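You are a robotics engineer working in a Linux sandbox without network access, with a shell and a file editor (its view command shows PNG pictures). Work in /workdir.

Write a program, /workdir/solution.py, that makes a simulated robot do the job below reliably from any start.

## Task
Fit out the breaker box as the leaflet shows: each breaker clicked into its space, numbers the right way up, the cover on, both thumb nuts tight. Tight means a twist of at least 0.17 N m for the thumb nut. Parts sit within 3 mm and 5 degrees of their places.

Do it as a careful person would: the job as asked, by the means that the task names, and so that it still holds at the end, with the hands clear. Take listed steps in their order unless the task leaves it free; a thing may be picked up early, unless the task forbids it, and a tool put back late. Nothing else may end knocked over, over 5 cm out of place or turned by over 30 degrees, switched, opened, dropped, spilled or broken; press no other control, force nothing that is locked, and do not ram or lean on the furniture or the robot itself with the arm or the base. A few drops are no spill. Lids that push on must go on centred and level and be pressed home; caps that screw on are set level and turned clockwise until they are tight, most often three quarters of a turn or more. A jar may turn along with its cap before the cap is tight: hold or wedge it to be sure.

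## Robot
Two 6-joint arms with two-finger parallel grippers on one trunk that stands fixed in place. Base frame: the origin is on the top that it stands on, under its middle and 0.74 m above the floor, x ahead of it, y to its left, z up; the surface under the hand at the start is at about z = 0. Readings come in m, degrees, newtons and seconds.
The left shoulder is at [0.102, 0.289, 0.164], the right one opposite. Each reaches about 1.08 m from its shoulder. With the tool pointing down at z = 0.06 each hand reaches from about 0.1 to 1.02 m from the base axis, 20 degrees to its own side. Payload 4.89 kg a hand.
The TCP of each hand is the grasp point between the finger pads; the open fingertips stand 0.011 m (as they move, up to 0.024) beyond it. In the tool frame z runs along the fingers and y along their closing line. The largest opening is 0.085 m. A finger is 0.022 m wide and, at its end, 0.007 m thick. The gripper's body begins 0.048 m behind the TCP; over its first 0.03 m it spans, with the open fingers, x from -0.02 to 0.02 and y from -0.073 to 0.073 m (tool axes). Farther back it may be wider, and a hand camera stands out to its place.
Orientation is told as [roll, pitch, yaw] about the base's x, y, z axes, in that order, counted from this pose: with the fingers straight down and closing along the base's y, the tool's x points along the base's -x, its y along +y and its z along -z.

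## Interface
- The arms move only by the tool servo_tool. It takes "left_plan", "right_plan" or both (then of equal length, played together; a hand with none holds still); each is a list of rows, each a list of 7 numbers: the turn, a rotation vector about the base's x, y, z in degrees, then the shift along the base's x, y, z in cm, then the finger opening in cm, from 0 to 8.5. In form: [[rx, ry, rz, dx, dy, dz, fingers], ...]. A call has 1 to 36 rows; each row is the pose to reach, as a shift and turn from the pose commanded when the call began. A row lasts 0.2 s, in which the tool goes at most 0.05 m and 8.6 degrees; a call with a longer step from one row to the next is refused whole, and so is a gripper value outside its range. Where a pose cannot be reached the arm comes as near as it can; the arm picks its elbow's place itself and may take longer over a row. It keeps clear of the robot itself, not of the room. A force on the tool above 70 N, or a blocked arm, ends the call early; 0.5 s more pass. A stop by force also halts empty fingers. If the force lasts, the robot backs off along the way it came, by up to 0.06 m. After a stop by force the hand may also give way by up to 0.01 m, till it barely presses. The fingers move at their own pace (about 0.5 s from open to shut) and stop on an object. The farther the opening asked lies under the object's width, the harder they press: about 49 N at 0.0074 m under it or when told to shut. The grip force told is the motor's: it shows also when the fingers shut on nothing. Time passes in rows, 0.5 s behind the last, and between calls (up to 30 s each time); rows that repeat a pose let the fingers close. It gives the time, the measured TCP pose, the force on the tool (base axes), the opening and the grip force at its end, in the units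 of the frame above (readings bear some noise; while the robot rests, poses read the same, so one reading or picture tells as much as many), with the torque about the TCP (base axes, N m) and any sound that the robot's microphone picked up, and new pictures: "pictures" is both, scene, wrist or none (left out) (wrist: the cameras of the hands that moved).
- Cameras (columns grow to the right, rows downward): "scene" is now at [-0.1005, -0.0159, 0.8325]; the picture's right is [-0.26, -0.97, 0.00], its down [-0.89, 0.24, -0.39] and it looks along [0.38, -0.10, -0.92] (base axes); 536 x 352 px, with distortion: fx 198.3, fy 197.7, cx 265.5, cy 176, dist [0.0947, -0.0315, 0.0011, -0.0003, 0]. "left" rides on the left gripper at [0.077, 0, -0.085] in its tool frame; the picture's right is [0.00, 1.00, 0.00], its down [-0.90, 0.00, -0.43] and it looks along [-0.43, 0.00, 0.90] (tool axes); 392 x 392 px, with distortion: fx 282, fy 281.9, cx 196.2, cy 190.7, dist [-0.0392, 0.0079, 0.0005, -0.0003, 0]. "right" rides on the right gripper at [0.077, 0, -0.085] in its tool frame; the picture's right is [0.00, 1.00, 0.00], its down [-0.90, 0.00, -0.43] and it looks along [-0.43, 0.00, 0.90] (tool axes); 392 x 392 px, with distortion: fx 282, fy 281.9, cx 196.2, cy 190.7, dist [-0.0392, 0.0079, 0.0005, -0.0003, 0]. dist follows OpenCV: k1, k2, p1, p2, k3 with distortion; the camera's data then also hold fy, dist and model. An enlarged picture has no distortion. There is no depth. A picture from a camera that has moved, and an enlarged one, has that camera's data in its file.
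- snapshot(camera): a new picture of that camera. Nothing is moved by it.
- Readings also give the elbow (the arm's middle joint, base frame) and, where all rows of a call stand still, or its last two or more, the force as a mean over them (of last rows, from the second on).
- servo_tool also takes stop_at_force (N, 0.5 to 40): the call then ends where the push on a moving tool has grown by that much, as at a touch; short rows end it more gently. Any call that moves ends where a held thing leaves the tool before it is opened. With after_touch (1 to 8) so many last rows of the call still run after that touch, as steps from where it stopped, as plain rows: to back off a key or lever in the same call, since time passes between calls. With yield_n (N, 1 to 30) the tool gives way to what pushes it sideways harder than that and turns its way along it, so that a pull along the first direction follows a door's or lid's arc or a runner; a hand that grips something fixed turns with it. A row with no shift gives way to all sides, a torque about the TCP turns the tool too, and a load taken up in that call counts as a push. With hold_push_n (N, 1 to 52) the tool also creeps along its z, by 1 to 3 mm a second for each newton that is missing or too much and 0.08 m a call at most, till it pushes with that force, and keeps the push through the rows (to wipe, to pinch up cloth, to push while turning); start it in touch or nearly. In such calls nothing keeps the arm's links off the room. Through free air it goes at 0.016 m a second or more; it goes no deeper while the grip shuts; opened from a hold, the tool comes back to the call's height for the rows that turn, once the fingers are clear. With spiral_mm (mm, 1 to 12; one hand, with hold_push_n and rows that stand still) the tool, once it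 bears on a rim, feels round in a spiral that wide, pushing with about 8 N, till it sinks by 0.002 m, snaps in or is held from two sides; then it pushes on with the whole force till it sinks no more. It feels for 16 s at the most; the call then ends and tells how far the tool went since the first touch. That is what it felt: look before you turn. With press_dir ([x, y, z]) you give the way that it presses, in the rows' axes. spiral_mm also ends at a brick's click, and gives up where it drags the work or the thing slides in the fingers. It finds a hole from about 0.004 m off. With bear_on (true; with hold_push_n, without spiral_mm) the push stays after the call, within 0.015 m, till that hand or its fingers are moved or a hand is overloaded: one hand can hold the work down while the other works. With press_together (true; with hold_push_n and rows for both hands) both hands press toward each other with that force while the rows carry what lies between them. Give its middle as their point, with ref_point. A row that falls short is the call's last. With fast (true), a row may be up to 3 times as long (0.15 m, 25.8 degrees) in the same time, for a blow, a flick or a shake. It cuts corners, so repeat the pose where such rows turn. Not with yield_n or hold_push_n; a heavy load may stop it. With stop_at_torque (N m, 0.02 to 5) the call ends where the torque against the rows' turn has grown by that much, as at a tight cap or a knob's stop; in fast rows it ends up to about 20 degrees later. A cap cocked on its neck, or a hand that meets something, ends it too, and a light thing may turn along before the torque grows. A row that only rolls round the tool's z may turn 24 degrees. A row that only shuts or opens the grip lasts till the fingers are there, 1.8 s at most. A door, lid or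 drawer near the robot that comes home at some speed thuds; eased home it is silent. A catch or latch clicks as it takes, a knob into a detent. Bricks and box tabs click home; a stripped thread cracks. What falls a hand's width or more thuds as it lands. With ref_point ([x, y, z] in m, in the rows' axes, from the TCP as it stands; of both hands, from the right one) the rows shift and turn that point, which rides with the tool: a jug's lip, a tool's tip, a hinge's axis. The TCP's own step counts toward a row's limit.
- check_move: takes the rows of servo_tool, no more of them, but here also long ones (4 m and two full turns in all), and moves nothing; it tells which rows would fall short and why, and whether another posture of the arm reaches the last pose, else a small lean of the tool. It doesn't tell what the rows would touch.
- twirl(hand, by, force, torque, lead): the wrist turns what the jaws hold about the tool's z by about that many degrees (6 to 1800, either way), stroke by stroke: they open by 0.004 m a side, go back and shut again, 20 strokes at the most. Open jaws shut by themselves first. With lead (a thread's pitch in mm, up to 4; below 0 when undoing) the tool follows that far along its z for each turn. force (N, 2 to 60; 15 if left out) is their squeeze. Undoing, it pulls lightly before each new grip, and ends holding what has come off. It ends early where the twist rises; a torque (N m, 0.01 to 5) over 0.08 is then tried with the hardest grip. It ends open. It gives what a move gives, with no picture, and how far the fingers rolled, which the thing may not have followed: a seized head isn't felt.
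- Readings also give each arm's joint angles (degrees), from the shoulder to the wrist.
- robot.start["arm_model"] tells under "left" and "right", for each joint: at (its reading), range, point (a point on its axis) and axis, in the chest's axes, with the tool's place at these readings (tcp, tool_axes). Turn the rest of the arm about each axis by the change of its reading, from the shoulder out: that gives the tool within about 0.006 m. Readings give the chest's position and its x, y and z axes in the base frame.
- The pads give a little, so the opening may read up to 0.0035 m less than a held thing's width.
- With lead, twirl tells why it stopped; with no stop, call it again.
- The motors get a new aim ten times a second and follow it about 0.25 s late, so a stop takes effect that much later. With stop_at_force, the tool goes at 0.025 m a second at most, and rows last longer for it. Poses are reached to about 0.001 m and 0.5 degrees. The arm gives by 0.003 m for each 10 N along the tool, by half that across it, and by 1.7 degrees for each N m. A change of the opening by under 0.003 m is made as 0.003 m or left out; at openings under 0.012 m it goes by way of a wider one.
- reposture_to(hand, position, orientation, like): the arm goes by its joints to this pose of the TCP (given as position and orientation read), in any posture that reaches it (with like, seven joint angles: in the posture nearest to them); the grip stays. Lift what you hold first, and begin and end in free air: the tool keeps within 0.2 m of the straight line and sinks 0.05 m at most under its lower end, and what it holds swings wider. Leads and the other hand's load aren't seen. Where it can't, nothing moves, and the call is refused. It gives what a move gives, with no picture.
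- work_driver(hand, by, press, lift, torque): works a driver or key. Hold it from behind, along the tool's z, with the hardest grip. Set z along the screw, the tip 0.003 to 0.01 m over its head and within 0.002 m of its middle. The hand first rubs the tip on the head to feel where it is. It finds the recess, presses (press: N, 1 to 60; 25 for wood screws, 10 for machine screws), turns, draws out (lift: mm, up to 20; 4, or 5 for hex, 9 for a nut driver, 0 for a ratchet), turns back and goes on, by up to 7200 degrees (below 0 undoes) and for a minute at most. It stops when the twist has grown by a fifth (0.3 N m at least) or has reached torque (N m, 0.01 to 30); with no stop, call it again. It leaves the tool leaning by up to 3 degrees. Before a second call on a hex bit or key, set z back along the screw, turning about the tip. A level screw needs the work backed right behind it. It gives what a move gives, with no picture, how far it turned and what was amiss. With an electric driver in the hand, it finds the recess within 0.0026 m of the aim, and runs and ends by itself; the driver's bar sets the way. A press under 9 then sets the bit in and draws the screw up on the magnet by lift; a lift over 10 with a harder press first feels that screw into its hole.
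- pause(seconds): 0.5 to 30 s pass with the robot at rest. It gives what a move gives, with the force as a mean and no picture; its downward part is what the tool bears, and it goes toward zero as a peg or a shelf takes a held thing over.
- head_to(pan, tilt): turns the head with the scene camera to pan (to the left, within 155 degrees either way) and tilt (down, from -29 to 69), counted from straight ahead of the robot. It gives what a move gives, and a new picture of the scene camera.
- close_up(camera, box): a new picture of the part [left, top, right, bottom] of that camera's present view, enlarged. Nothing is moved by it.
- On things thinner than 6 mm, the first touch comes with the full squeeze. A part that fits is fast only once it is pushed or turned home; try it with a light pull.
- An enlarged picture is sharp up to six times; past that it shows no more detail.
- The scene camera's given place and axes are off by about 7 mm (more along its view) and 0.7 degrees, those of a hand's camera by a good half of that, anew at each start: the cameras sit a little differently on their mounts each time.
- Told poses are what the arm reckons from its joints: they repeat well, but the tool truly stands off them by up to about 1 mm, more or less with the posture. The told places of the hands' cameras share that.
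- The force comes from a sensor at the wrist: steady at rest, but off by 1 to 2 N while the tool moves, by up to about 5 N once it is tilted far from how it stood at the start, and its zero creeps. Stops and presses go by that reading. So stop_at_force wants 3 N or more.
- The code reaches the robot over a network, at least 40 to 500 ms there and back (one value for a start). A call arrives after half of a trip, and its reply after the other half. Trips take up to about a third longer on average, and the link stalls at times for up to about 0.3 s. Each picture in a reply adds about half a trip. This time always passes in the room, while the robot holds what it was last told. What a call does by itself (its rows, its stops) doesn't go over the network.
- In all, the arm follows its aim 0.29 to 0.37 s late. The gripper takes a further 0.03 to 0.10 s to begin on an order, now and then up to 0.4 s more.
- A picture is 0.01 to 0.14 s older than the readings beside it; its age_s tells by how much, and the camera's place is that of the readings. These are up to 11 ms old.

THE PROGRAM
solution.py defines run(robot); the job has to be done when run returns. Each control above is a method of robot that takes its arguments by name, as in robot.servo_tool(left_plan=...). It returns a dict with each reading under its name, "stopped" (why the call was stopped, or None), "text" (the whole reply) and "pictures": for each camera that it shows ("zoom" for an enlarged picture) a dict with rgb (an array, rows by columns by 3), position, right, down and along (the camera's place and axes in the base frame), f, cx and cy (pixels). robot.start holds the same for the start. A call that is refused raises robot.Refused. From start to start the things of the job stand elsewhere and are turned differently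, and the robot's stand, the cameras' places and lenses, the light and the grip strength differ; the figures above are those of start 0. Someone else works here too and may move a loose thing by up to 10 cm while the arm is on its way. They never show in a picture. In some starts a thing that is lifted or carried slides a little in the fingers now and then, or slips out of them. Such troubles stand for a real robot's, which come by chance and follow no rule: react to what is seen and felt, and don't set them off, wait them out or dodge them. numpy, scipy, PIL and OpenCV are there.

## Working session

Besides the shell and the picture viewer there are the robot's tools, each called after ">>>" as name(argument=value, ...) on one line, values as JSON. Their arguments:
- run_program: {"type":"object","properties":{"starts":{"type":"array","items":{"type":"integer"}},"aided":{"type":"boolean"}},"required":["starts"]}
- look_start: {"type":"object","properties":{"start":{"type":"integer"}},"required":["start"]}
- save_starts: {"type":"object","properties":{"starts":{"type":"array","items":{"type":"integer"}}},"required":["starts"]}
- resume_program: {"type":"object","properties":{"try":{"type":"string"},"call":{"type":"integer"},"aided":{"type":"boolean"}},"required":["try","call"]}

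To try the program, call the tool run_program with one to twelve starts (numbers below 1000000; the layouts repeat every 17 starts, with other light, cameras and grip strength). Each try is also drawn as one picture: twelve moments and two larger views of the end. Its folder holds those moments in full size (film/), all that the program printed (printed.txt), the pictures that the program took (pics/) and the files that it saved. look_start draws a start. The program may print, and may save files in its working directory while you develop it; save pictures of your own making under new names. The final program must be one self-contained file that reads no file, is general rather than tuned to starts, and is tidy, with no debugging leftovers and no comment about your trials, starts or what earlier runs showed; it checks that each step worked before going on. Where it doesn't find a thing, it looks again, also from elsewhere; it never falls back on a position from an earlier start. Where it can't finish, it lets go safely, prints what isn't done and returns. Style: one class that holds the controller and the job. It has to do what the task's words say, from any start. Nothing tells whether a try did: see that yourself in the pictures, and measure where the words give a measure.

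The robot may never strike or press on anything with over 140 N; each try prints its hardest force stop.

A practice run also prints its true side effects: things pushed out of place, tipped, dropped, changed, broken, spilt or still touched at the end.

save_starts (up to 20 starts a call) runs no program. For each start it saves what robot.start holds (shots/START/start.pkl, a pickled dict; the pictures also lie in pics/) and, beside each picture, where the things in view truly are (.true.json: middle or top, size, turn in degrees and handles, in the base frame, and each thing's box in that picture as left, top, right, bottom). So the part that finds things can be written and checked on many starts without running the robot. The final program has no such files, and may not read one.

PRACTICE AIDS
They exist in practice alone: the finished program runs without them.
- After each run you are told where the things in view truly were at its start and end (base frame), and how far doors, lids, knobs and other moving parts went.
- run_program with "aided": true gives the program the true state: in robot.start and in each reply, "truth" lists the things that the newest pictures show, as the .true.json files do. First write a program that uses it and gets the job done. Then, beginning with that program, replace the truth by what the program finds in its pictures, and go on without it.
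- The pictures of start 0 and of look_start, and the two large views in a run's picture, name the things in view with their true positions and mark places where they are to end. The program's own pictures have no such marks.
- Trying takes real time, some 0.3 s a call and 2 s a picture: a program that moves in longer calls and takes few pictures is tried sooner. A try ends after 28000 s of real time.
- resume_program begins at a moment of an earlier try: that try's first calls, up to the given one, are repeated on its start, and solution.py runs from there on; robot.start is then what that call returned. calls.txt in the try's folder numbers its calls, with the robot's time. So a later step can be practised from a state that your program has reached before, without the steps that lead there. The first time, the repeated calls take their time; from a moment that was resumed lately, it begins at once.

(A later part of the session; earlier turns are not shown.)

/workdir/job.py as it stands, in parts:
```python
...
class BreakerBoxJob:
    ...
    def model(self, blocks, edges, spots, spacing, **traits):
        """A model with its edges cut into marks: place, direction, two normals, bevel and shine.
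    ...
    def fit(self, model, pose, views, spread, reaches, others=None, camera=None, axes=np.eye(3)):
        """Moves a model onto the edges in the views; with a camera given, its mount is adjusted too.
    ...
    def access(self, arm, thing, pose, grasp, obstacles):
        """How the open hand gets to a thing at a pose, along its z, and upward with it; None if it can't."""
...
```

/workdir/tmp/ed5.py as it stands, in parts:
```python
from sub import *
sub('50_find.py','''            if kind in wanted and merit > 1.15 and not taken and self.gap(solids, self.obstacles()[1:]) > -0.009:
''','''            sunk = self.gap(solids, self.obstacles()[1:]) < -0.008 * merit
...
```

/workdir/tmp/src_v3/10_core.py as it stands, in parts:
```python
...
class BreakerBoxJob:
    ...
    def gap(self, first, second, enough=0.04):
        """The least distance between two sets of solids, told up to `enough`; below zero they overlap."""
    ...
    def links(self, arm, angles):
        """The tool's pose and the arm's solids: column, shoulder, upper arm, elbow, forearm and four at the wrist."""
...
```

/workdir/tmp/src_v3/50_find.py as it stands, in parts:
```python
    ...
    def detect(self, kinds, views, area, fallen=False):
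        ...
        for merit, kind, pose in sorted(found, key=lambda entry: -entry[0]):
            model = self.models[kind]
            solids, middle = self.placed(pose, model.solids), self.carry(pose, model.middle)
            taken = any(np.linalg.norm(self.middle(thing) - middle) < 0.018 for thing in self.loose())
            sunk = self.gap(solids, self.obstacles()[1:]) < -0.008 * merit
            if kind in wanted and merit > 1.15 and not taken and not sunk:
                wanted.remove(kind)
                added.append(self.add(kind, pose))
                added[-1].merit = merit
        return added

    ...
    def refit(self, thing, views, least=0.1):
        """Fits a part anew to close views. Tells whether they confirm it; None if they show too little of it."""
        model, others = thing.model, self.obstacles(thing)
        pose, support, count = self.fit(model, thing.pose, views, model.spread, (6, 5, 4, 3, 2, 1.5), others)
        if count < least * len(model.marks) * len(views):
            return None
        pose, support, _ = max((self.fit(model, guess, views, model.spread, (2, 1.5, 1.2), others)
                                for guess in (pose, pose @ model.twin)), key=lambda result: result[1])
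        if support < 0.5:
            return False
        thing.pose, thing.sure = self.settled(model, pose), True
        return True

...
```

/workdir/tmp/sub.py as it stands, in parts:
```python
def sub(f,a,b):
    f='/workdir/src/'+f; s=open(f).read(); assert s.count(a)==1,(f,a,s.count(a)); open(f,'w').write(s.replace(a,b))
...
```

```bash
cd /workdir; cat src/70_handle.py src/80_job.py; cat hooks.py build.py
```

```text
    # ------------------------------------------------------------------ handling the parts

    def holding(self, arm):
        width = arm.load.grasp.width
        return max(width - 0.005, 0.0012) < self.reading(arm, "opening") < width + 0.003

    def check_grip(self, arm, slipped):
        """Gives the load up as lost, and notes where, if it is no longer between the fingers."""
        if slipped:
            self.call("servo_tool", **self.plan_rows(arm, [arm.aim] * 3))
        if not self.holding(arm):
            load, arm.load = arm.load, None
            self.lost = self.carry(self.tool(arm) @ load.pose, load.thing.model.middle)
            self.forget(load.thing)
            arm.grip = min(self.WIDE, float(self.reading(arm, "opening")) + 0.008)
            raise RuntimeError(f"the {load.thing.kind} has slipped out")

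    def pick(self, arm, thing, grasp):
        """Takes a part, after a last look at it from just above, and lifts it. A grasp that fails gets a strike."""
        model, others, goal = thing.model, self.obstacles(thing), thing.pose @ grasp.pose
        way = self.access(arm, thing, thing.pose, grasp, others)
        above = self.shifted(goal, (0, 0, way.height))
        arm.failed.append(goal)
        arm.grip = way.opening
        self.travel(arm, way.hover)
        if not self.reaches(arm, goal, above):
            arm.failed.append(goal)
            raise RuntimeError(f"the {arm.name} arm doesn't reach the {thing.kind} that way")
        pose, support, count = self.fit(model, thing.pose, [self.picture(arm)], (1, 1, 0.3, 0.2, 0.2, 1),
                                        (2.5, 2, 1.5), others)
        if count > 20 and (support < 0.45 or self.apart(pose, thing.pose)[0] > 0.003):
            raise RuntimeError(f"the {thing.kind} has been moved")
        if self.slide(arm, goal, stop_at_force=7):
            if self.apart(self.tool(arm), goal)[0] > 0.006:
                raise RuntimeError(f"a finger met something on its way to the {thing.kind}")
            self.slide(arm, arm.aim @ self.frame((0, 0, -0.004)))
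        self.set_grip(arm, 0)
        pose = self.between_pads(np.linalg.inv(self.tool(arm)) @ thing.pose, grasp)
        arm.load = Record(thing=thing, grasp=grasp, pose=pose, origin=thing.pose, looks=model)
        if not self.holding(arm):
            arm.load, arm.grip = None, way.opening
            raise RuntimeError(f"the fingers missed the {thing.kind}")
        self.note_load(arm, self.picture(arm))
        self.lift_off(arm)
        arm.failed.pop()
        self.slide(arm, above, step=0.015)

    def lift_off(self, arm):
        """The first, careful part of a lift; what doesn't come is left where it is."""
        kind = arm.load.thing.kind
        if self.slide(arm, self.shifted(arm.aim, (0, 0, 0.015)), step=0.004, stop_at_force=14):
            self.let_go(arm)
            raise RuntimeError(f"the {kind} is stuck")

    def between_pads(self, pose, grasp):
        """A thing's pose in the tool once the pads have centred and squared it."""
        ideal = np.linalg.inv(grasp.pose)
        shift, turn = self.difference(ideal, pose)
        return self.frame(ideal[:3, 3] + shift * [1, 0, 1], turn * [0, 1, 0]) @ self.shifted(ideal, -ideal[:3, 3])

    def note_load(self, arm, view):
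        """Notes just how the load looks in the fingers, to tell later how far it has slid."""
        load, tool, others = arm.load, self.tool(arm), self.obstacles()
        spread = np.minimum(load.thing.model.slack, (1, 0.2, 0.2, 0.05, 0.05, 0.05))
        pose, support, _ = self.fit(load.thing.model, tool @ load.pose, [view], spread, (2, 1.5, 1), others,
                                    axes=tool[:3, :3])
        if support > 0.5:
            load.pose, load.looks = np.linalg.inv(tool) @ pose, self.as_seen(load.thing.model, pose, view, others)

    def check_load(self, arm, view):
        """Measures how the load sits in the fingers, where it may have slid along the pads or turned between them."""
        load, tool, model = arm.load, self.tool(arm), arm.load.thing.model

        def refit(looks, pose, reaches):
            return self.fit(looks, tool @ pose, [view], model.slack, reaches, axes=tool[:3, :3])

        best = refit(load.looks, load.pose, (2, 1.5, 1.2, 1, 1, 1))
        if best[1] < 0.7:
            slips = [self.frame((x, 0, z), (0, turn, 0)) @ load.pose for x, z, turn in
                     itertools.product((-0.005, 0, 0.005), (0, 0.005), (-16, -8, 0, 8, 16))]
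            best = max([best] + [refit(model, pose, (4, 3, 2, 1.5, 1, 1)) for pose in slips],
                       key=lambda result: result[1])
            load.looks = self.as_seen(model, best[0], view, self.table) if best[1] > 0.6 else load.looks
        if best[1] > 0.45:
            load.pose = np.linalg.inv(tool) @ best[0]

    def present_grasp(self, arm):
        return Record(pose=np.linalg.inv(arm.load.pose), width=arm.load.grasp.width, cost=0)

    def let_go(self, arm):
        """Opens the fingers and draws them back along their length."""
        load, arm.load = arm.load, None
        load.thing.pose, load.thing.inspected = self.tool(arm) @ load.pose, None
        self.set_grip(arm, load.grasp.width + (0.012 if load.thing.kind == "nut" else 0.008))
        self.slide(arm, arm.aim @ self.frame((0, 0, -self.HOVER)), step=0.02)

    def set_down(self, arm, place):
        """Stands the load on the table at a pose, feeling for the touch."""
        def tool(height):
            return self.shifted(place @ np.linalg.inv(arm.load.pose), (0, 0, height))

        planned = tool(0)
        arm.failed.append(planned)
        self.travel(arm, self.inverse(arm, tool(0.04)))
        self.check_load(arm, self.picture(arm))
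        slid = (np.array(self.apart(planned, tool(0))) > (0.003, 2)).any()
        fits = not slid or self.access(arm, arm.load.thing, self.shifted(place, self.TOUCH_DOWN),
                                       self.present_grasp(arm), self.obstacles())
        if not fits or not self.reaches(arm, tool(0), tool(0) @ self.frame((0, 0, -self.HOVER))):
            arm.failed.append(planned)
            raise RuntimeError(f"the {arm.load.thing.kind} can't be set down there as it sits in the fingers")
        arm.failed.pop()
        self.slide(arm, tool(0.018))
        self.slide(arm, tool(-0.006), step=0.003, stop_at_force=4)
        arm.load.thing.moved = True
        self.let_go(arm)

    def line_up(self, arm, seat, height):
        """Brings the load over its seat in the box, by pictures of both. Gives the tool's pose when it is home."""
        def home():
            return self.box.pose @ seat @ np.linalg.inv(arm.load.pose)

        for _ in range(4):
            self.travel(arm, self.inverse(arm, self.shifted(home(), (0, 0, height))))
            view = self.picture(arm)
            self.check_load(arm, view)
            if arm.load.thing.kind != "cover" and not self.check_box([view]):
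                raise RuntimeError("the box isn't in sight")
            distance, angle = self.apart(arm.aim, self.shifted(home(), (0, 0, height)))
            if distance < 0.004 and angle < 3:
                return home()
        raise RuntimeError(f"the {arm.load.thing.kind} can't be lined up with its place")

    def height_over(self, arm, home):
        return self.tool(arm)[2, 3] - home[2, 3]

    def nudges(self):
        """Small shifts along and across the box to try, in turn, when a part lands on an edge."""
        steps = [(0, 0), (0.8, 0), (-0.8, 0), (0, 1.2), (0, -1.2), (1.6, 0), (-1.6, 0), (0, 2.4), (0, -2.4)]
        return [self.box.pose[:3, :2] @ step / 1000 for step in steps]

    def feel_down(self, arm, goal, clear, force):
        """Moves to a height over a pose, then down till the load touches. Gives the height that is left."""
        self.slide(arm, self.shifted(goal, (0, 0, clear)))
        self.slide(arm, self.shifted(goal, (0, 0, -0.003)), step=0.003, stop_at_force=force)
        return self.height_over(arm, goal)

    def ease_up(self, arm):
        self.slide(arm, self.shifted(arm.aim, (0, 0, 0.004)))

    def plug_breaker(self, arm, seat):
        """Lowers a breaker between its neighbours onto the bus and presses it. Tells whether it has clicked."""
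        home, nudges = self.line_up(arm, seat, 0.08), self.nudges()
        last, height = 0.08, self.feel_down(arm, home, 0.068, 8)
        while height > 0.005:
            self.ease_up(arm)
            if height > last - 0.003:
                nudges.pop(0)
            if not nudges:
                return False
            last, height = height, self.feel_down(arm, self.shifted(home, nudges[0]), height + 0.004, 8)
        touch = self.tool(arm)
        for depth in (0.006, 0.010, 0.014, 0.017):
            if "snap" not in self.heard:
                self.slide(arm, self.shifted(touch, (0, 0, -depth)), step=0.002)
        self.slide(arm, self.tool(arm))
        return "snap" in self.heard

    def preview(self, arm, tool):
        """Measures the box from where the hand will stand with the cover, which then hides most of it."""
        arm.grip = self.WIDE
        self.travel(arm, self.inverse(arm, self.shifted(tool, (0, 0, 0.04))))
        if not self.check_box([self.picture(arm)]):
            raise RuntimeError("the box isn't in sight")

    def lay_cover(self, arm, seat):
        """Lowers the cover, the held end first so that the slot finds its way along the breakers."""
        home, clear = self.line_up(arm, seat, 0.04), 0.022
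        tab = self.carry(home @ arm.load.pose, arm.load.grasp.pose[:3, 3] * [1, 0, 0])
        hinge = self.unit(self.cross(self.box.pose[:3, 3] - tab, np.array([0, 0, 1.0])))
        slanted = self.frame(tab, 2 * hinge) @ self.shifted(home, -tab)
        for nudge in self.nudges():
            if self.feel_down(arm, self.shifted(slanted, nudge), clear, 4) < 0.003:
                self.slide(arm, self.shifted(home, nudge), stop_at_force=6)
                return True
            self.slide(arm, self.shifted(arm.aim, (0, 0, clear - self.height_over(arm, slanted))))
        return False

    def screw_nut(self, arm, seat):
        """Sets a nut on its stud, where it sinks deeper than with its rim on the tip, and turns it till it is tight."""
        home = self.line_up(arm, seat, 0.03)
        on_tip = self.feel_down(arm, home @ self.frame((0, 0.0055, 0)), 0.014, 4)
        self.ease_up(arm)
        if self.feel_down(arm, home, on_tip + 0.004, 4) > on_tip - 0.0014:
            self.play(arm, [arm.aim] * 3, hold_push_n=6, spiral_mm=4)
            arm.aim = self.tool(arm)
        if not 0.002 < self.height_over(arm, home) < on_tip - 0.0014:
            return False
        rolled, stop = 0, None
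        while not stop and rolled < 4000:
            reply = self.call("twirl", hand=arm.name, by=720, force=15, torque=self.NUT_TORQUE, lead=1)
            rolled, stop = rolled + max(100, reply["fingers rolled"]), reply["stopped"]
        tight = "torque asked" in (stop or "") and rolled > 1000
        if not tight:
            self.call("twirl", hand=arm.name, by=-min(rolled + 360, 1800), force=30, lead=-1)
        arm.aim = self.tool(arm)
        if not tight:
            self.set_grip(arm, 0)
            self.lift_off(arm)
        return tight

    # ------------------------------------------------------------------ the job

    def make_move(self, move):
        """Carries out a planned move: to a free spot or into a seat."""
        arm, thing = move.arm, move.thing
        if thing.kind == "cover" and move.seat is not None and not self.on_box(thing):
            self.preview(arm, self.box.pose @ move.seat @ move.grasp.pose)
        self.pick(arm, thing, move.grasp)
        if move.seat is None:
            return self.set_down(arm, move.place)
        fit_in = {"cover": self.lay_cover, "nut": self.screw_nut}.get(thing.kind, self.plug_breaker)
        for _ in range(3):
            self.heard = ""
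            if fit_in(arm, move.seat):
                self.let_go(arm)
                return self.confirm(arm, thing, move.seat)
            self.raise_load(arm)
        raise RuntimeError(f"the {thing.kind} doesn't go into its place")

    def raise_load(self, arm):
        """Draws the load straight up till it is higher than the box and all in it."""
        bottom = self.lowest(arm.load.thing.model, arm.aim @ arm.load.pose)
        self.slide(arm, self.shifted(arm.aim, (0, 0, max(0.0, 0.092 - bottom))), step=0.01)

    def confirm(self, arm, thing, seat):
        """Books a part as fitted. A breaker has clicked and a nut is tight; the cover must be seen to be down."""
        thing.pose = self.box.pose @ seat
        if thing.kind == "cover":
            if not self.refit(thing, self.close_views(arm, thing)):
                raise RuntimeError("the cover isn't where it was put")
            points = thing.model.marks[:, :3]
            if (self.carry(thing.pose, points) - self.carry(self.box.pose @ seat, points))[:, 2].max() > 0.003:
                raise RuntimeError("the cover isn't right down")
        thing.seat = seat
        self.move_box(self.box.pose)
        if thing.kind in self.BREAKERS:
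            self.check_box([self.picture(arm)])

    def attempt(self, action, *arguments):
        """Does something that may go wrong. Tells whether it went well."""
        try:
            action(*arguments)
        except (RuntimeError, self.robot.Refused) as trouble:
            self.mishap(trouble)
            return False
        return True

    def mishap(self, trouble):
        print(f"Trouble: {trouble}.")

    def put_away(self, arm):
        """Sets the load down on a free spot, upright if that can be done, or else back where it was taken from."""
        load, thing = arm.load, arm.load.thing
        self.raise_load(arm)
        thing.pose, spots = self.tool(arm) @ load.pose, self.free_spots(thing)
        holds = [(self.present_grasp(arm), Record(cost=0, hover=self.angles(arm)))]
        places = (place for rest in (np.eye(4), *self.rests(thing)) if thing.kind != "cover"
                  for _, place in self.set_downs(arm, thing, thing.pose, holds, rest, spots))
        self.set_down(arm, next(places, load.origin))

    def lower_load(self, arm):
        """The last way to empty a hand: lowers the load where it is till it touches, and lets go."""
        height = self.lowest(arm.load.thing.model, arm.aim @ arm.load.pose)
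        self.slide(arm, self.shifted(arm.aim, (0, 0, -height - 0.005)), step=0.004, stop_at_force=4)
        self.let_go(arm)

    def draw_clear(self, arm):
        """Draws an empty hand back along its fingers and up, out from among the things."""
        if arm.aim[2, 3] < 0.14:
            self.set_grip(arm, arm.grip)
            self.slide(arm, arm.aim @ self.frame((0, 0, -self.HOVER)), step=0.02)
        if self.lost is not None and not self.parked(arm):
            self.slide(arm, self.shifted(arm.aim, (0, 0, max(0.0, 0.2 - arm.aim[2, 3]))))

    def recover(self):
        """After a mishap: empties the hands and draws them clear."""
        for arm in self.arms:
            arm.aim = self.tool(arm)
            for way in (self.put_away, self.put_away, self.put_away, self.lower_load):
                if arm.load:
                    self.attempt(way, arm)
            self.attempt(self.draw_clear, arm)

    def on_box(self, thing):
        """Whether some of a thing lies in the box or over it."""
        points = self.carry(np.linalg.inv(self.box.pose) @ thing.pose, thing.model.marks[:, :3])
        return (abs(points[:, :2]) < (0.122, 0.082)).all(1).any()

    def advance(self, kind, seats):
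        """Does the next thing toward seating a part: looks for it, looks at it closely, or moves something.

        What has fallen into the box is taken out first.
        """
        if not self.box_known:
            self.find_box()
        if self.lost is not None:
            self.find_near(self.PARTS, self.lost)
            self.unsearched, self.lost = self.search_order(self.lost), None
        things = [thing for thing in self.loose() if self.on_box(thing)][:1] or self.loose(kind)
        if not things:
            return self.search_on(kind)
        move = self.plan(things, seats if things[0].kind == kind else [])
        unseen = [thing for thing in things if thing.inspected is None]
        if move is None and not unseen:
            self.lost = self.middle(things[0])
            self.forget(things[0])
            raise RuntimeError(f"no hand can take hold of the {things[0].kind}")
        if move is None:
            self.inspect(self.nearer_arm(self.middle(unseen[0])), unseen[0])
        elif move.thing.inspected is not move.arm:
            self.inspect(move.arm, move.thing)
        else:
            move.thing.inspected, move.thing.failures = None, move.thing.failures + 1
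            self.make_move(move)
            move.thing.failures -= 1

    def install(self, kind, seats):
        """Fits one part of a kind into one of the given seats, moving it or its neighbours first where need be."""
        count, patience = len(self.fitted()), 100
        self.unsearched = self.search_order(self.box.pose[:3, 3])
        while len(self.fitted()) == count:
            if patience < 0 or self.state["time_s"] > self.TIME_LIMIT:
                raise LookupError(f"no way was found to bring the {kind} to its place")
            patience -= 1
            if not self.attempt(self.advance, kind, seats):
                patience -= 5
                self.recover()

    def steps(self):
        """The leaflet's steps in their order: a name, the kind of part, and its seats in the box's frame."""
        for kind in self.BREAKERS:
            for number, (wanted, x) in enumerate(self.SPACES, 1):
                if wanted == kind:
                    yield f"the {kind} breaker in space {number}", kind, [self.frame((x / 1000, 0, 0.011))]
        yield "the cover", "cover", [self.frame((0, 0, 0.056), (0, 0, yaw)) for yaw in (0, 180)]
        for name, y in (("the upper nut", 0.068), ("the lower nut", -0.068)):
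            yield name, "nut", [self.frame((0, y, 0.058), (0, 0, yaw)) for yaw in range(0, 360, 45)]

    def work(self):
        left = list(self.steps())
        try:
            if not any(self.attempt(self.survey) for _ in range(3)):
                raise LookupError("the table couldn't be looked over")
            while left:
                self.install(*left[0][1:])
                left.pop(0)
        except LookupError as trouble:
            print(f"Stopped, as {trouble}. Not done: {', '.join(step[0] for step in left)}.")
            self.recover()
        for arm in self.arms:
            self.attempt(self.park, arm)


def run(robot):
    BreakerBoxJob(robot).work()
import os, pickle, time, traceback, functools
np.set_printoptions(precision=4, suppress=True, linewidth=200)
LOG=open('log.txt','w')
def log(*a): print(*a,file=LOG,flush=True)
def r1(x,k=1): return np.round(np.array(x,float),k).tolist()
class Dev(BreakerBoxJob):
    nview=0; truth={}; ncall=0; verbose=False; quiet=0; t0=time.time()
    def now(self): return '[%d %.0fs]'%(self.ncall,self.state['time_s'])
    def call(self,name,**k):
        r=super().call(name,**k); self.ncall+=1
        e=[l for l in r['text'].split('\n') if not l.startswith(("left_","right_","chest","head","time_s","truth")) and "joints allow" not in l and l.strip()]
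        arm=[a for a in self.arms if a.name+'_plan' in k or k.get('hand')==a.name]
        odd=r.get('stopped') or (e and name not in('close_up','head_to','snapshot'))
        if name=='check_move': odd='fall short' in r['text']
        if arm and (odd or self.verbose):
            a=arm[0]; p=self.tool(a)[:3,3]; F=self.reading(a,'wrist_force')
            if self.box is not None and self.verbose: p=self.carry(np.linalg.inv(self.box.pose),p); F=F@self.box.pose[:3,:3]
            log('      *',self.now(),name,a.name,'p',r1(p*1000),'F',r1(F),'T',r1(self.reading(a,'torque'),2),'open',r1(self.reading(a,'opening')*1000),[x[:230] for x in e])
        if r.get('truth') and name in('close_up','head_to','snapshot'): self.truth=r['truth']
        return r
    def picture(self,camera,around=None):
        v=super().picture(camera,around); self.nview+=1; v.id=self.nview
        d=dict(camera=camera.name,mount=camera.mount,holder=v.holder,focal=v.focal,centre=v.centre,rgb=v.rgb,robot=v.robot,truth=self.truth,time=self.state['time_s'],wood=camera.wood,
               things=[(t.kind,t.pose,t.seat) for t in self.things],loads=[(a.name,a.load.thing.kind,a.load.pose) for a in self.arms if a.load])
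        pickle.dump(d,open('v%03d.pkl'%v.id,'wb'))
        return v
    def fit(self,*a,**k):
        r=super().fit(*a,**k); self.lastfits.append(r); return r
    lastfits=[]
    def sups(self): s=' '.join('%.2f/%d'%r[1:] for r in self.lastfits[:3])+(' best %.2f of %d'%(max(r[1] for r in self.lastfits),len(self.lastfits)) if len(self.lastfits)>3 else ''); self.lastfits=[]; return s
    def desc(self,t): return '%s@%s tilt %.0f'%(t.kind,r1(self.middle(t)*1000,1),np.degrees(np.arccos(np.clip(t.pose[2,2],-1,1))))
    def detect(self,kinds,views,area,fallen=False):
        t0=time.process_time(); r=super().detect(kinds,views,area,fallen)
        if kinds: log(self.now(),'detect','FALLEN %s %s cpu %.0f'%(kinds,r1(area,3),time.process_time()-t0) if fallen else '',len(kinds),'v',[v.id for v in views],[self.desc(t)+' m%.2f'%t.merit for t in r])
        return r
    def calibrate(self,arm):
        self.lastfits=[]; r=super().calibrate(arm); log(self.now(),'calibrate',arm.name,r,self.sups(),r1(self.box.pose[:3,3]*1000),r1(np.degrees(np.arctan2(self.box.pose[1,0],self.box.pose[0,0])),2)); return r
    def refit(self,t,views,*a):
        self.lastfits=[]; p=t.pose; r=super().refit(t,views,*a); log('   refit',self.desc(t),r,self.sups(),'v',[v.id for v in views],'moved %.1f'%(1000*np.linalg.norm(self.middle(t)-self.carry(p,t.model.middle)))); return r
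    def plan(self,things,seats):
        t=time.process_time(); m=super().plan(things,seats)
        if m is None: log(self.now(),'plan NONE',[self.desc(x) for x in things]); return m
        T=m.thing.pose@m.grasp.pose
        log(self.now(),'plan',m.arm.name,self.desc(m.thing),'w%.0f lean %.0f'%(m.grasp.width*1000,np.degrees(np.arccos(min(1,-T[2,2])))),'SEAT' if m.seat is not None else 'to %s lean %.0f up %.0f'%(r1(m.place[:2,3]*1000,0),np.degrees(np.arccos(min(1,-(m.place@m.grasp.pose)[2,2]))),m.place[2,2]),'cpu %.1f'%(time.process_time()-t)); return m
    def pick(self,arm,thing,grasp):
        self.lastfits=[]; super().pick(arm,thing,grasp)
    def set_grip(self,arm,o):
        if o==0: log('   hover',self.sups(),'v',self.nview)
        super().set_grip(arm,o)
    def check_load(self,arm,view):
        self.lastfits=[]; p=arm.load.pose; super().check_load(arm,view); d=self.difference(p,arm.load.pose); g=self.difference(np.linalg.inv(arm.load.grasp.pose),arm.load.pose)
        log('   load v%d'%view.id,self.sups(),'change',r1(d[0]*1000),r1(d[1]),'vs ideal',r1(g[0]*1000),r1(g[1]),'open',r1(self.reading(arm,'opening')*1000))
    def note_load(self,arm,view):
        self.lastfits=[]; p=arm.load.pose; super().note_load(arm,view); d=self.difference(p,arm.load.pose)
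        log('   grip v%d'%view.id,self.sups(),'marks',len(arm.load.looks.marks),'change',r1(d[0]*1000),r1(d[1]),'open',r1(self.reading(arm,'opening')*1000))
    DROPS=0; dropping=False; ndrop=0
    def travel(self,arm,goal):
        if not hasattr(self,'rng'): self.rng=np.random.default_rng(int(1e4*abs(self.robot.start['left_position'][0]))+self.ncall)
        self.dropping=bool(arm.load) and self.rng.uniform()<self.dropchance(arm) and goal is not None and abs(goal-self.angles(arm)).max()>0.2
        try: super().travel(arm,goal)
        finally: self.dropping=False
    def dropchance(self,arm): return self.DROPS
    def droprow(self,n): return int(n*self.rng.uniform()**0.6)
    def plan_rows(self,arm,poses):
        r=super().plan_rows(arm,poses)
        if self.dropping and len(poses)<=34:
            rows=r[arm.name+'_plan']; k=min(self.droprow(len(rows)),len(rows)-1); log('   INDUCED DROP row',k,'of',len(rows)); del rows[k+2:]; self.dropping=False
            for row in rows[k:]: row[6]=min(8.5,arm.load.grasp.width*100+2)
        return r
    def check_box(self,views):
        self.lastfits=[]; p=self.box.pose
        try: return super().check_box(views)
        finally: d=self.difference(p,self.box.pose); log('   box v%d'%views[0].id,self.sups(),'change',r1(d[0]@p[:3,:3]*1000),r1(d[1][2],2))
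    def loud(f):
        def g(self,*a):
            self.verbose=True
            try: return getattr(BreakerBoxJob,f)(self,*a)
            finally: self.verbose=False
        return g
    plug_breaker=loud('plug_breaker'); lay_cover=loud('lay_cover'); screw_nut=loud('screw_nut')
    def confirm(self,arm,t,seat):
        try: return super().confirm(arm,t,seat)
        finally:
            if t.kind not in self.BREAKERS: log('   confirm',t.kind,t.seat is not None,'seat',r1((self.box.pose@seat@self.frame(t.model.middle))[:3,3]*1000))
    def mishap(self,t):
        log(self.now(),'MISHAP',t,self.sups(),'v',self.nview,'lost',None if self.lost is None else r1(self.lost*1000,0)); print(self.now(),t)
    def recover(self):
        import sys
        if sys.exc_info()[0]: log(traceback.format_exc())
        super().recover()
    def install(self,kind,seats):
        log(self.now(),'=== install',kind,r1(seats[0][:3,3]*1000),'real %.0f'%(time.time()-self.t0))
        pickle.dump(dict(things=[(t.kind,t.pose,t.seat,t.moved) for t in self.things],mounts=[c.mount for c in (*self.arms,self.head)],wood=[c.wood for c in (*self.arms,self.head)],
            head=self.head.pose,surface=self.surface,uneven=self.uneven,furniture=self.furniture,nview=self.nview),open('state%04d.pkl'%self.ncall,'wb'))
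        return super().install(kind,seats)
    def restore(self,f):
        d=pickle.load(open(f,'rb'))
        for k,p,s,m in d['things']:
            t=self.add(k,p); t.seat=s; t.moved=m
            if k=='box': self.box=t
        for c,m,w in zip((*self.arms,self.head),d['mounts'],d['wood']): c.mount=m; c.wood=w
        self.head.pose=d['head']; self.surface=d['surface']; self.uneven=d['uneven']; self.furniture=d['furniture']
def resumed(robot,run,state):
    S=pickle.load(open('/workdir/runs/%s/start.pkl'%run,'rb')) if os.path.exists('/workdir/runs/%s/start.pkl'%run) else pickle.load(open('/workdir/shots/%s/start.pkl'%run.split('start')[1],'rb'))
    for k in ('arm_model','pictures'): robot.start[k]=S[k]
    j=Dev(robot); j.restore('/workdir/runs/%s/state%04d.pkl'%(run,state)); j.ncall=state
    for a in j.arms: a.grip=float(j.reading(a,'opening'))
    return j
def run(robot):
    pickle.dump({k:robot.start[k] for k in ('arm_model','pictures')},open('start.pkl','wb'))
    j=Dev(robot)
    try: j.work()
    except Exception: log(traceback.format_exc()); raise
    log(j.now(),'END real %.0f'%(time.time()-j.t0))
# build.py [dev file]: concatenates src parts into solution.py (dev build appends hooks)
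import sys,glob
src=''.join(open(f).read() for f in sorted(glob.glob('/workdir/src/[0-9]*.py')))
open('/workdir/job.py','w').write(src)
if len(sys.argv)>1:
    src+='\n\n'+open('/workdir/hooks.py').read()+'\n\n'+open(sys.argv[1]).read()
open('/workdir/solution.py','w').write(src)
print(len(src.split('\n')),'lines')
```

```bash
cd /workdir; cat tmp/sub.py; cat tmp/e_plan.py; sed -n 255,292p src/10_core.py; ls runs | tail -30
```

```text
def sub(f,a,b):
    f='/workdir/src/'+f; s=open(f).read(); assert s.count(a)==1,(f,a,s.count(a)); open(f,'w').write(s.replace(a,b))
def between(f,a,b,new):
    f='/workdir/src/'+f; s=open(f).read(); assert s.count(a)==1,(f,a,s.count(a)); i=s.index(a); k=s.index(b,i+1) if b else len(s); open(f,'w').write(s[:i]+new+s[k:])
import sys; sys.path.insert(0,'/workdir')
from off import *
def load(run,k=0):
    s=int(run.split('start')[1]); j=mk(s); d=pickle.load(open(sorted(glob.glob(run+'/state*.pkl'))[k],'rb'))
    for kk,p,se,m in d['things']:
        t=j.add(kk,p); t.seat=se
        if kk=='box': j.box=t
    j.surface=d['surface']; j.uneven=d['uneven']; j.furniture=np.vstack([j.furniture,d['furniture'][3:]])
    for t in j.loose('nut'): t.pose=j.frame([*t.pose[:2,3],0.009 if j.gap(j.placed(t.pose,t.model.solids),j.furniture)<0 else 0])
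    return j
def simulate(j,tag,steps=None):
    out=[]
    for name,kind,seats in steps or j.steps():
        for n in range(8):
            t0=time.time(); m=j.plan(j.loose(kind),seats)
            if m is None: out.append('NONE:'+kind+str([ (j.middle(t)*1000).round(0) for t in j.loose(kind)])); print(tag,' '.join(out)); return
            a,t=m.arm,m.thing; T=t.pose@m.grasp.pose; w=j.access(a,t,t.pose,m.grasp,j.obstacles(t)); bad=''
            setq(j,j.other(a),j.parking(a)); a.grip=w.opening
            if not j.route(a,w.hover): bad+='!hover'
            setq(j,a,w.above,m.grasp.width); a.load=Record(thing=t,pose=np.linalg.inv(m.grasp.pose))
            dest=m.place if m.seat is None else j.box.pose@m.seat
            q=j.inverse(a,j.shifted(dest@m.grasp.pose,(0,0,0.08 if kind in j.BREAKERS and m.seat is not None else 0.04 if kind!='nut' else 0.03)))
            t1=time.time(); way=j.route(a,q,True) if q is not None else None
            if not way and q is not None: bad+="!over"; way=j.route(a,q)
            if time.time()-t1>5: bad+="r%.0fs"%(time.time()-t1)
            if not way: bad+='!carry'
            else:
                top=max(p[2,3] for u,v in zip(way,way[1:]) for _,p in j.sweep(a,u,v)) if len(way)>1 else 0
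                if top>0.2: bad+='^%.0f'%(top*1000)
            setq(j,a,q); a.load=None; t.pose=dest; t.moved=True
            lean=lambda T:np.degrees(np.arccos(min(1,-T[2,2])))
            out.append(a.name[0].upper()+t.kind[0]+('*' if m.seat is not None else '(w%.0f %.0f>%.0f%s@%.0f,%.0f)'%(m.grasp.width*1000,lean(T),lean(dest@m.grasp.pose),'' if dest[2,2]>.9 else ' lie',*dest[:2,3]*1000))+bad+('[%.0fs]'%(time.time()-t0) if time.time()-t0>5 else ''))
            if m.seat is not None: t.seat=m.seat; break
    print(tag,' '.join(out),flush=True)
if __name__=='__main__':
    for run in sys.argv[1:]: simulate(load(run),run[5:])
def loadv(run,i):
    s=int(run.split('start')[1]); j=load(run,0); d=pickle.load(open(run+'/v%03d.pkl'%i,'rb')); j.things=[]
    st=pickle.load(open(sorted(glob.glob(run+'/state*.pkl'))[0],'rb'))
    for c,m,w in zip((*j.arms,j.head),st['mounts'],st['wood']): c.mount=m; c.wood=w
    j.head.pose=st['head']
    for kk,p,se in d['things']:
        t=j.add(kk,p); t.seat=se
        if kk=='box': j.box=t
    return j
def why(j,arm,thing,pose,grasp,obstacles):
    tool=pose@grasp.pose
    if tool[2,2]>-0.35: return 'up'
    poses=[tool@j.frame((0,0,-b)) for b in (0,0.02,j.HOVER)]
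    P=[j.inverse(arm,s) for s in poses+[j.shifted(tool,(0,0,j.HOVER))]]
    if any(a is None for a in P): return 'ik'
    nb=j.parked_body(j.other(arm)); R=np.array([j.room(arm,a,min(0.085,grasp.width+0.008),obstacles,neighbour=nb) for a in P])
    return 'hand %.0f own %.0f'%tuple(R.min(0)[:2]*1000)
        hand, guard = self.placed(pose, self.gripper(opening)), np.vstack([links[1:], self.placed(pose, self.guard)])
        neighbour = self.body(self.other(arm)) if neighbour is None else neighbour
        own = min(self.gap(first, second, margin + 0.02) - margin for first, second, margin in (
            (links[1:], obstacles, 0.006), (guard, self.mast, 0.004), (guard, neighbour, 0.015),
            (guard[4:], links[:3], 0.025), (np.vstack([links[8:], hand]), links[3:5], 0.006)))
        if held is None:
            return self.gap(hand, obstacles), own, 0.04
        load, robot = self.placed(pose, held), np.vstack([links[:5], neighbour])
        housings = robot[[1, 2, 3, 6, 7, 8]] + np.eye(16)[15] * 0.022
        return self.gap(np.vstack([hand, load]), obstacles), own, self.gap(load, np.vstack([robot, housings, self.mast]))

    def parking(self, arm):
        """The posture in which an arm waits behind the work, out of the other's way."""
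        return np.radians([-155, -27, 122, 95, 90, 0])

    # ------------------------------------------------------------------ moving

    def call(self, name, **arguments):
        reply = getattr(self.robot, name)(**arguments)
        if "left_position" in reply:
            self.state = reply
        self.heard += "".join(line for line in reply["text"].splitlines() if "heard" in line)
        return reply

    def plan_rows(self, arm, poses):
        """As many of the tool poses as fit into one call, as that call's argument."""
        steps = itertools.takewhile(lambda step: np.linalg.norm(step[1]) < 168,
                                    (self.difference(arm.aim, pose) for pose in poses[:self.ROWS_PER_CALL]))
        return {f"{arm.name}_plan": [np.r_[turn, shift * 100, arm.grip * 100].tolist() for shift, turn in steps]}

    def play(self, arm, poses, **options):
        """Takes the tool through some poses. Tells whether a force or a touch has stopped it early."""
        while poses:
            rows = self.plan_rows(arm, poses)
            reply, count = self.call("servo_tool", **rows, **options), len(rows[f"{arm.name}_plan"])
            arm.aim, poses = poses[count - 1], poses[count:]
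            distance, angle = self.apart(arm.aim, self.tool(arm))
            short = "out of reach" in reply["text"] and (distance > 0.003 or angle > 2)
017_start26
017_start27
017_start28
017_start29
020_start13
020_start3
021_start17
021_start19
021_start20
021_start22
021_start23
021_start25
021_start28
021_start29
021_start30
021_start31
021_start32
021_start33
022_start35
022_start37
022_start38
022_start39
022_start40
022_start41
022_start42
022_start44
022_start47
022_start48
022_start49
022_start50
```

```bash
cd /workdir/tmp; cat > ed30.py <<'EOF'
from sub import *
sub('10_core.py','''            (links[1:], obstacles, 0.006), (guard, self.mast, 0.004), (guard, neighbour, 0.015),
            (guard[4:], links[:3], 0.025), (np.vstack([links[8:], hand]), links[3:5], 0.006)))''',
'''            (links[1:], obstacles, 0.006), (links[4:5], obstacles, 0.026), (guard, self.mast, 0.004),
            (guard, neighbour, 0.015), (guard[4:], links[:3], 0.025), (np.vstack([links[8:], hand]), links[3:5], 0.006)))''')
sub('50_find.py','''        pose, support, _ = max((self.fit(model, guess, views, model.spread, (2, 1.5, 1.2), others)
                                for guess in (pose, pose @ model.twin)), key=lambda result: result[1])
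        if support < 0.5:''','''        same, twin = (self.fit(model, guess, views, model.spread, (2, 1.5, 1.2), others)
                      for guess in (pose, pose @ model.twin))
        pose, support, _ = twin if twin[1] > same[1] + 0.04 * thing.sure else same
        if support < 0.5:''')
EOF
python ed30.py; cd ..; python build.py; awk 'length>120{print FILENAME": "FNR": "length}' src/*.py
(PYTHONPATH=$PYTHONPATH:/workdir/tmp OMP_NUM_THREADS=1 timeout 560 python tmp/e_plan.py runs/021_start{17,19,20,22,23,25,28,29} > tmp/p1.txt 2>&1 &
PYTHONPATH=$PYTHONPATH:/workdir/tmp OMP_NUM_THREADS=1 timeout 560 python tmp/e_plan.py runs/021_start{30,31,32,33} runs/022_start{35,37,38,41,44} > tmp/p2.txt 2>&1; wait); cat tmp/p1.txt tmp/p2.txt
```

```text
1808 lines
src/10_core.py: 259: 121
src/10_core.py: 264: 121
021_start17 Rs(w44 38>52@478,334)[5s] Rd(w76 8>8 lie@438,400) Ld(w76 52>38@538,434) Ld* Lg* Lg* Lg(w44 52>38@538,434) Lg* Ls* Ls(w76 50>45@478,354) Ls* Ls(w76 9>8 lie@461,364) Ls(w76 30>60@478,334) Ls* Rc* Ln* Ln*
021_start19 Ld(w76 30>30 lie@577,390) Ld(w76 52>38@560,420) Ld* Lg* Lg* Lg(w76 22>68@560,420) Lg* Ls(w76 23>60@120,180) Ls* Ls(w76 22>68@560,420) Ls* Rs(w76 23>68@120,180) Ls* Rc* Ln* Rn(w25 30>30@340,-180) Rn*
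021_start20 Ld(w44 43>52@520,360) Ld* Lg* Lg* Lg* Ls* Ls* Ls(w44 68>23@520,360) Ls* Rc* Rn* Ln*[9s]
021_start22 Ld(w76 22>23 lie@530,325) Ld(w76 22>68@500,342) Ld* Lg* Lg* Lg(w76 37>52@500,342) Lg* Ls* Ls(w76 0>0 lie@483,372) Ls(w76 30>60@500,342) Ls* Ls(w76 9>8 lie@530,345) Ls(w76 37>52@500,362) Ls* Rc* Ln* Ln*
021_start23 Rd(w76 15>15 lie@533,355) Ld(w76 45>45@567,355) Ld* Lg(w76 22>68@527,335) Lg* Lg(w76 3>8 lie@510,365) Lg(w76 30>60@527,335) Lg* Ls(w76 19>68@527,335) Lg(w76 53>38@587,435) Lg* Ls* Ls(w76 54>45@547,375) Ls* Ls(w76 38>52@527,335) Ls* Rc* Ln* Rn(w25 30>30@147,-205) Ln*
021_start25 Ld(w76 35>30 lie@491,284) Ld(w76 45>45@473,314) Ld* Lg* Lg* Lg(w44 45>45@473,314) Lg* Ls* Ls(w76 44>45@473,314) Ls* Rs(w76 34>52@473,314) Ls* Rc*r6s[7s] Ln*[10s] Rn(w25 45>45@293,-286) Rn*
021_start28 Ld(w44 41>38@554,384) Ld* Lg* Lg* Lg(w76 25>68@554,364) Lg* Ls* Ls(w44 68>23@554,364) Ls* Rs(w76 46>45@554,384)r8s^257[12s] Ls* Rc* Ln* Rn(w25 30>30@154,-196) Ln*
021_start29 Ld(w44 44>52@491,340) Ld* Lg* Lg* Lg* Ls* Ls(w76 30>60@491,340) Ls* Ls(w44 65>23@491,360) Ls* Rc* Ln* Ln*
021_start30 Ld(w76 60>38@560,380)[6s] Ld* Lg* Lg* Lg(w76 27>60@540,360) Lg* Ls* Ls* Ls(w76 39>52@560,380) Ls* Rc* Rn* Ln*
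021_start31 Ld(w44 30>60@366,160)^201[5s] Ld* Lg* Rg* Ls(w44 0>0@366,160)[10s] Lg(w76 8>8 lie@116,143) Lg(w44 67>23@146,160) Lg* Ls* Ls* Rs* Rc* Ln* Ln*
021_start32 Ld(w44 68>23@560,440)^202 Ld* Lg* Lg* Lg* Ls(w44 45>45@400,140) Ls* Ls(w76 23>68@560,440) Ls* Ls(w76 55>38@560,440) Ls* Rc* Rn* Ln*[6s]
021_start33 Rd(w76 3>8 lie@501,364)[7s] Ld(w76 45>45@536,364) Ld* Lg* Lg* Lg(w76 0>0 lie@553,334) Lg(w76 45>45@536,364) Lg* Ls* Ls(w44 68>23@536,344) Ls* Ls(w76 10>8 lie@566,346) Ls(w76 45>45@536,364) Ls* Rc* Ln* Rn(w25 45>45@156,-196) Ln*
022_start35 Rd(w44 45>45@69,180)^201[6s] Ld* Lg(w76 47>45@569,420) Lg* Lg(w76 37>52@569,420) Lg* Lg(w76 38>52@89,180) Lg* Ls* Ls(w76 36>45@569,420) Ls* Ls(w44 68>23@89,180) Ls* Rc* Ln* Rn(w25 30>30@329,-160) Rn*
022_start37 Ld(w44 44>52@540,378)r5s[7s] Ld* Lg* Lg* Lg* Ls* Ls* Ls(w44 68>23@520,358) Ls* Rc* Rn* Ln*[9s]
022_start38 Rd(w44 23>68@180,-164)[8s] Rd* Rg(w76 44>45@540,296) Lg* Lg(w76 10>8 lie@543,386) Lg(w76 30>60@560,356) Lg* Lg(w76 30>30 lie@560,322) Lg(w76 45>45@560,356) Lg* Ls* Ls* Ls(w76 49>45@560,376) Ls* Rc* Ln* Rn(w25 15>15@180,-184)[11s] Rn*
022_start41 Ld(w76 27>30 lie@530,383) Ld(w76 37>52@500,400) Ld* Lg* Lg* Lg(w76 22>60@480,380) Lg* Ls(w76 30>60@480,380) Ls* Ls(w44 60>30@480,380) Ls* Ls(w76 45>45@480,380) Ls* Rc* Ln* Ln*
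022_start44 Ld(w76 15>15 lie@577,330) Ld(w76 45>45@560,360) Ld* Lg(w76 45>45@540,360) Lg* Rg(w44 45>45@540,360) Lg* Lg(w76 0>0 lie@570,343) Lg(w76 45>45@540,360) Lg* Ls* Ls(w44 68>23@540,360) Ls* Ls(w76 6>8 lie@557,350) Ls(w76 45>45@540,380) Ls* Rc* Ln* Ln*
```

```bash
cd /workdir/tmp; cat > ed31.py <<'EOF'
from sub import *
sub('10_core.py','''        own = min(self.gap(first, second, margin + 0.02) - margin for first, second, margin in (
            (links[1:], obstacles, 0.006), (links[4:5], obstacles, 0.026), (guard, self.mast, 0.004),
            (guard, neighbour, 0.015), (guard[4:], links[:3], 0.025), (np.vstack([links[8:], hand]), links[3:5], 0.006)))''',
'''        own = min(self.gap(first, second, margin + 0.02) - margin for first, second, margin in (
            (links[1:], obstacles, 0.006), (links[4:5], obstacles, 0.026), (guard, self.mast, 0.004),
            (guard, neighbour, 0.015), (guard[4:], links[:3], 0.025),
            (np.vstack([links[8:], hand]), links[3:5], 0.006)))''')
sub('10_core.py','''        return self.gap(np.vstack([hand, load]), obstacles), own, self.gap(load, np.vstack([robot, housings, self.mast]))''',
'''        from_robot = self.gap(load, np.vstack([robot, housings, self.mast]))
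        return self.gap(np.vstack([hand, load]), obstacles), own, from_robot''')
sub('50_find.py','''                added[-1].merit = merit
''','')
sub('70_handle.py','''        way = self.access(arm, thing, thing.pose, grasp, others)
        above =''','''        way = self.access(arm, thing, thing.pose, grasp, others)
        if way is None:
            raise RuntimeError(f"there is no room to take the {thing.kind} that way")
        above =''')
sub('80_job.py','''        except (RuntimeError, self.robot.Refused) as trouble:''','''        except (RuntimeError, ValueError, self.robot.Refused) as trouble:''')
EOF
python ed31.py; cd ..; sed -i "s/self.desc(t)+' m%.2f'%t.merit/self.desc(t)/" hooks.py; python build.py; awk 'length>120{print FILENAME": "FNR": "length}' src/*.py
cat tmp/vv.py; PYTHONPATH=$PYTHONPATH:/workdir/tmp python tmp/vv.py tmp/leaf.png 4 0.9 021_start{17,19,20,22,23,25,28,29,30,31,32,33}:1 022_start{35,38,41,44}:1
```

```text
1811 lines
# vv.py out cols scale run:id ...
import sys,pickle,cv2,numpy as np
out,cols,sc=sys.argv[1],int(sys.argv[2]),float(sys.argv[3]); ims=[]
for a in sys.argv[4:]:
    r,i=a.split(':'); r=r if '_' in r else '021_start'+r
    d=pickle.load(open('/workdir/runs/%s/v%03d.pkl'%(r,int(i)),'rb')); im=d['rgb'][:,:,::-1]
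    im=cv2.resize(im,None,fx=sc*392/im.shape[0],fy=sc*392/im.shape[0],interpolation=cv2.INTER_CUBIC); im=(255*(im/255.)**0.75).astype(np.uint8)
    cv2.putText(im,a,(3,14),0,0.45,(0,255,255),1); ims.append(im)
h=max(i.shape[0] for i in ims);w=max(i.shape[1] for i in ims)
ims=[cv2.copyMakeBorder(i,0,h-i.shape[0],0,w-i.shape[1],0) for i in ims]
while len(ims)%cols: ims.append(ims[0]*0)
cv2.imwrite(out,np.vstack([np.hstack(ims[i:i+cols]) for i in range(0,len(ims),cols)]))
```

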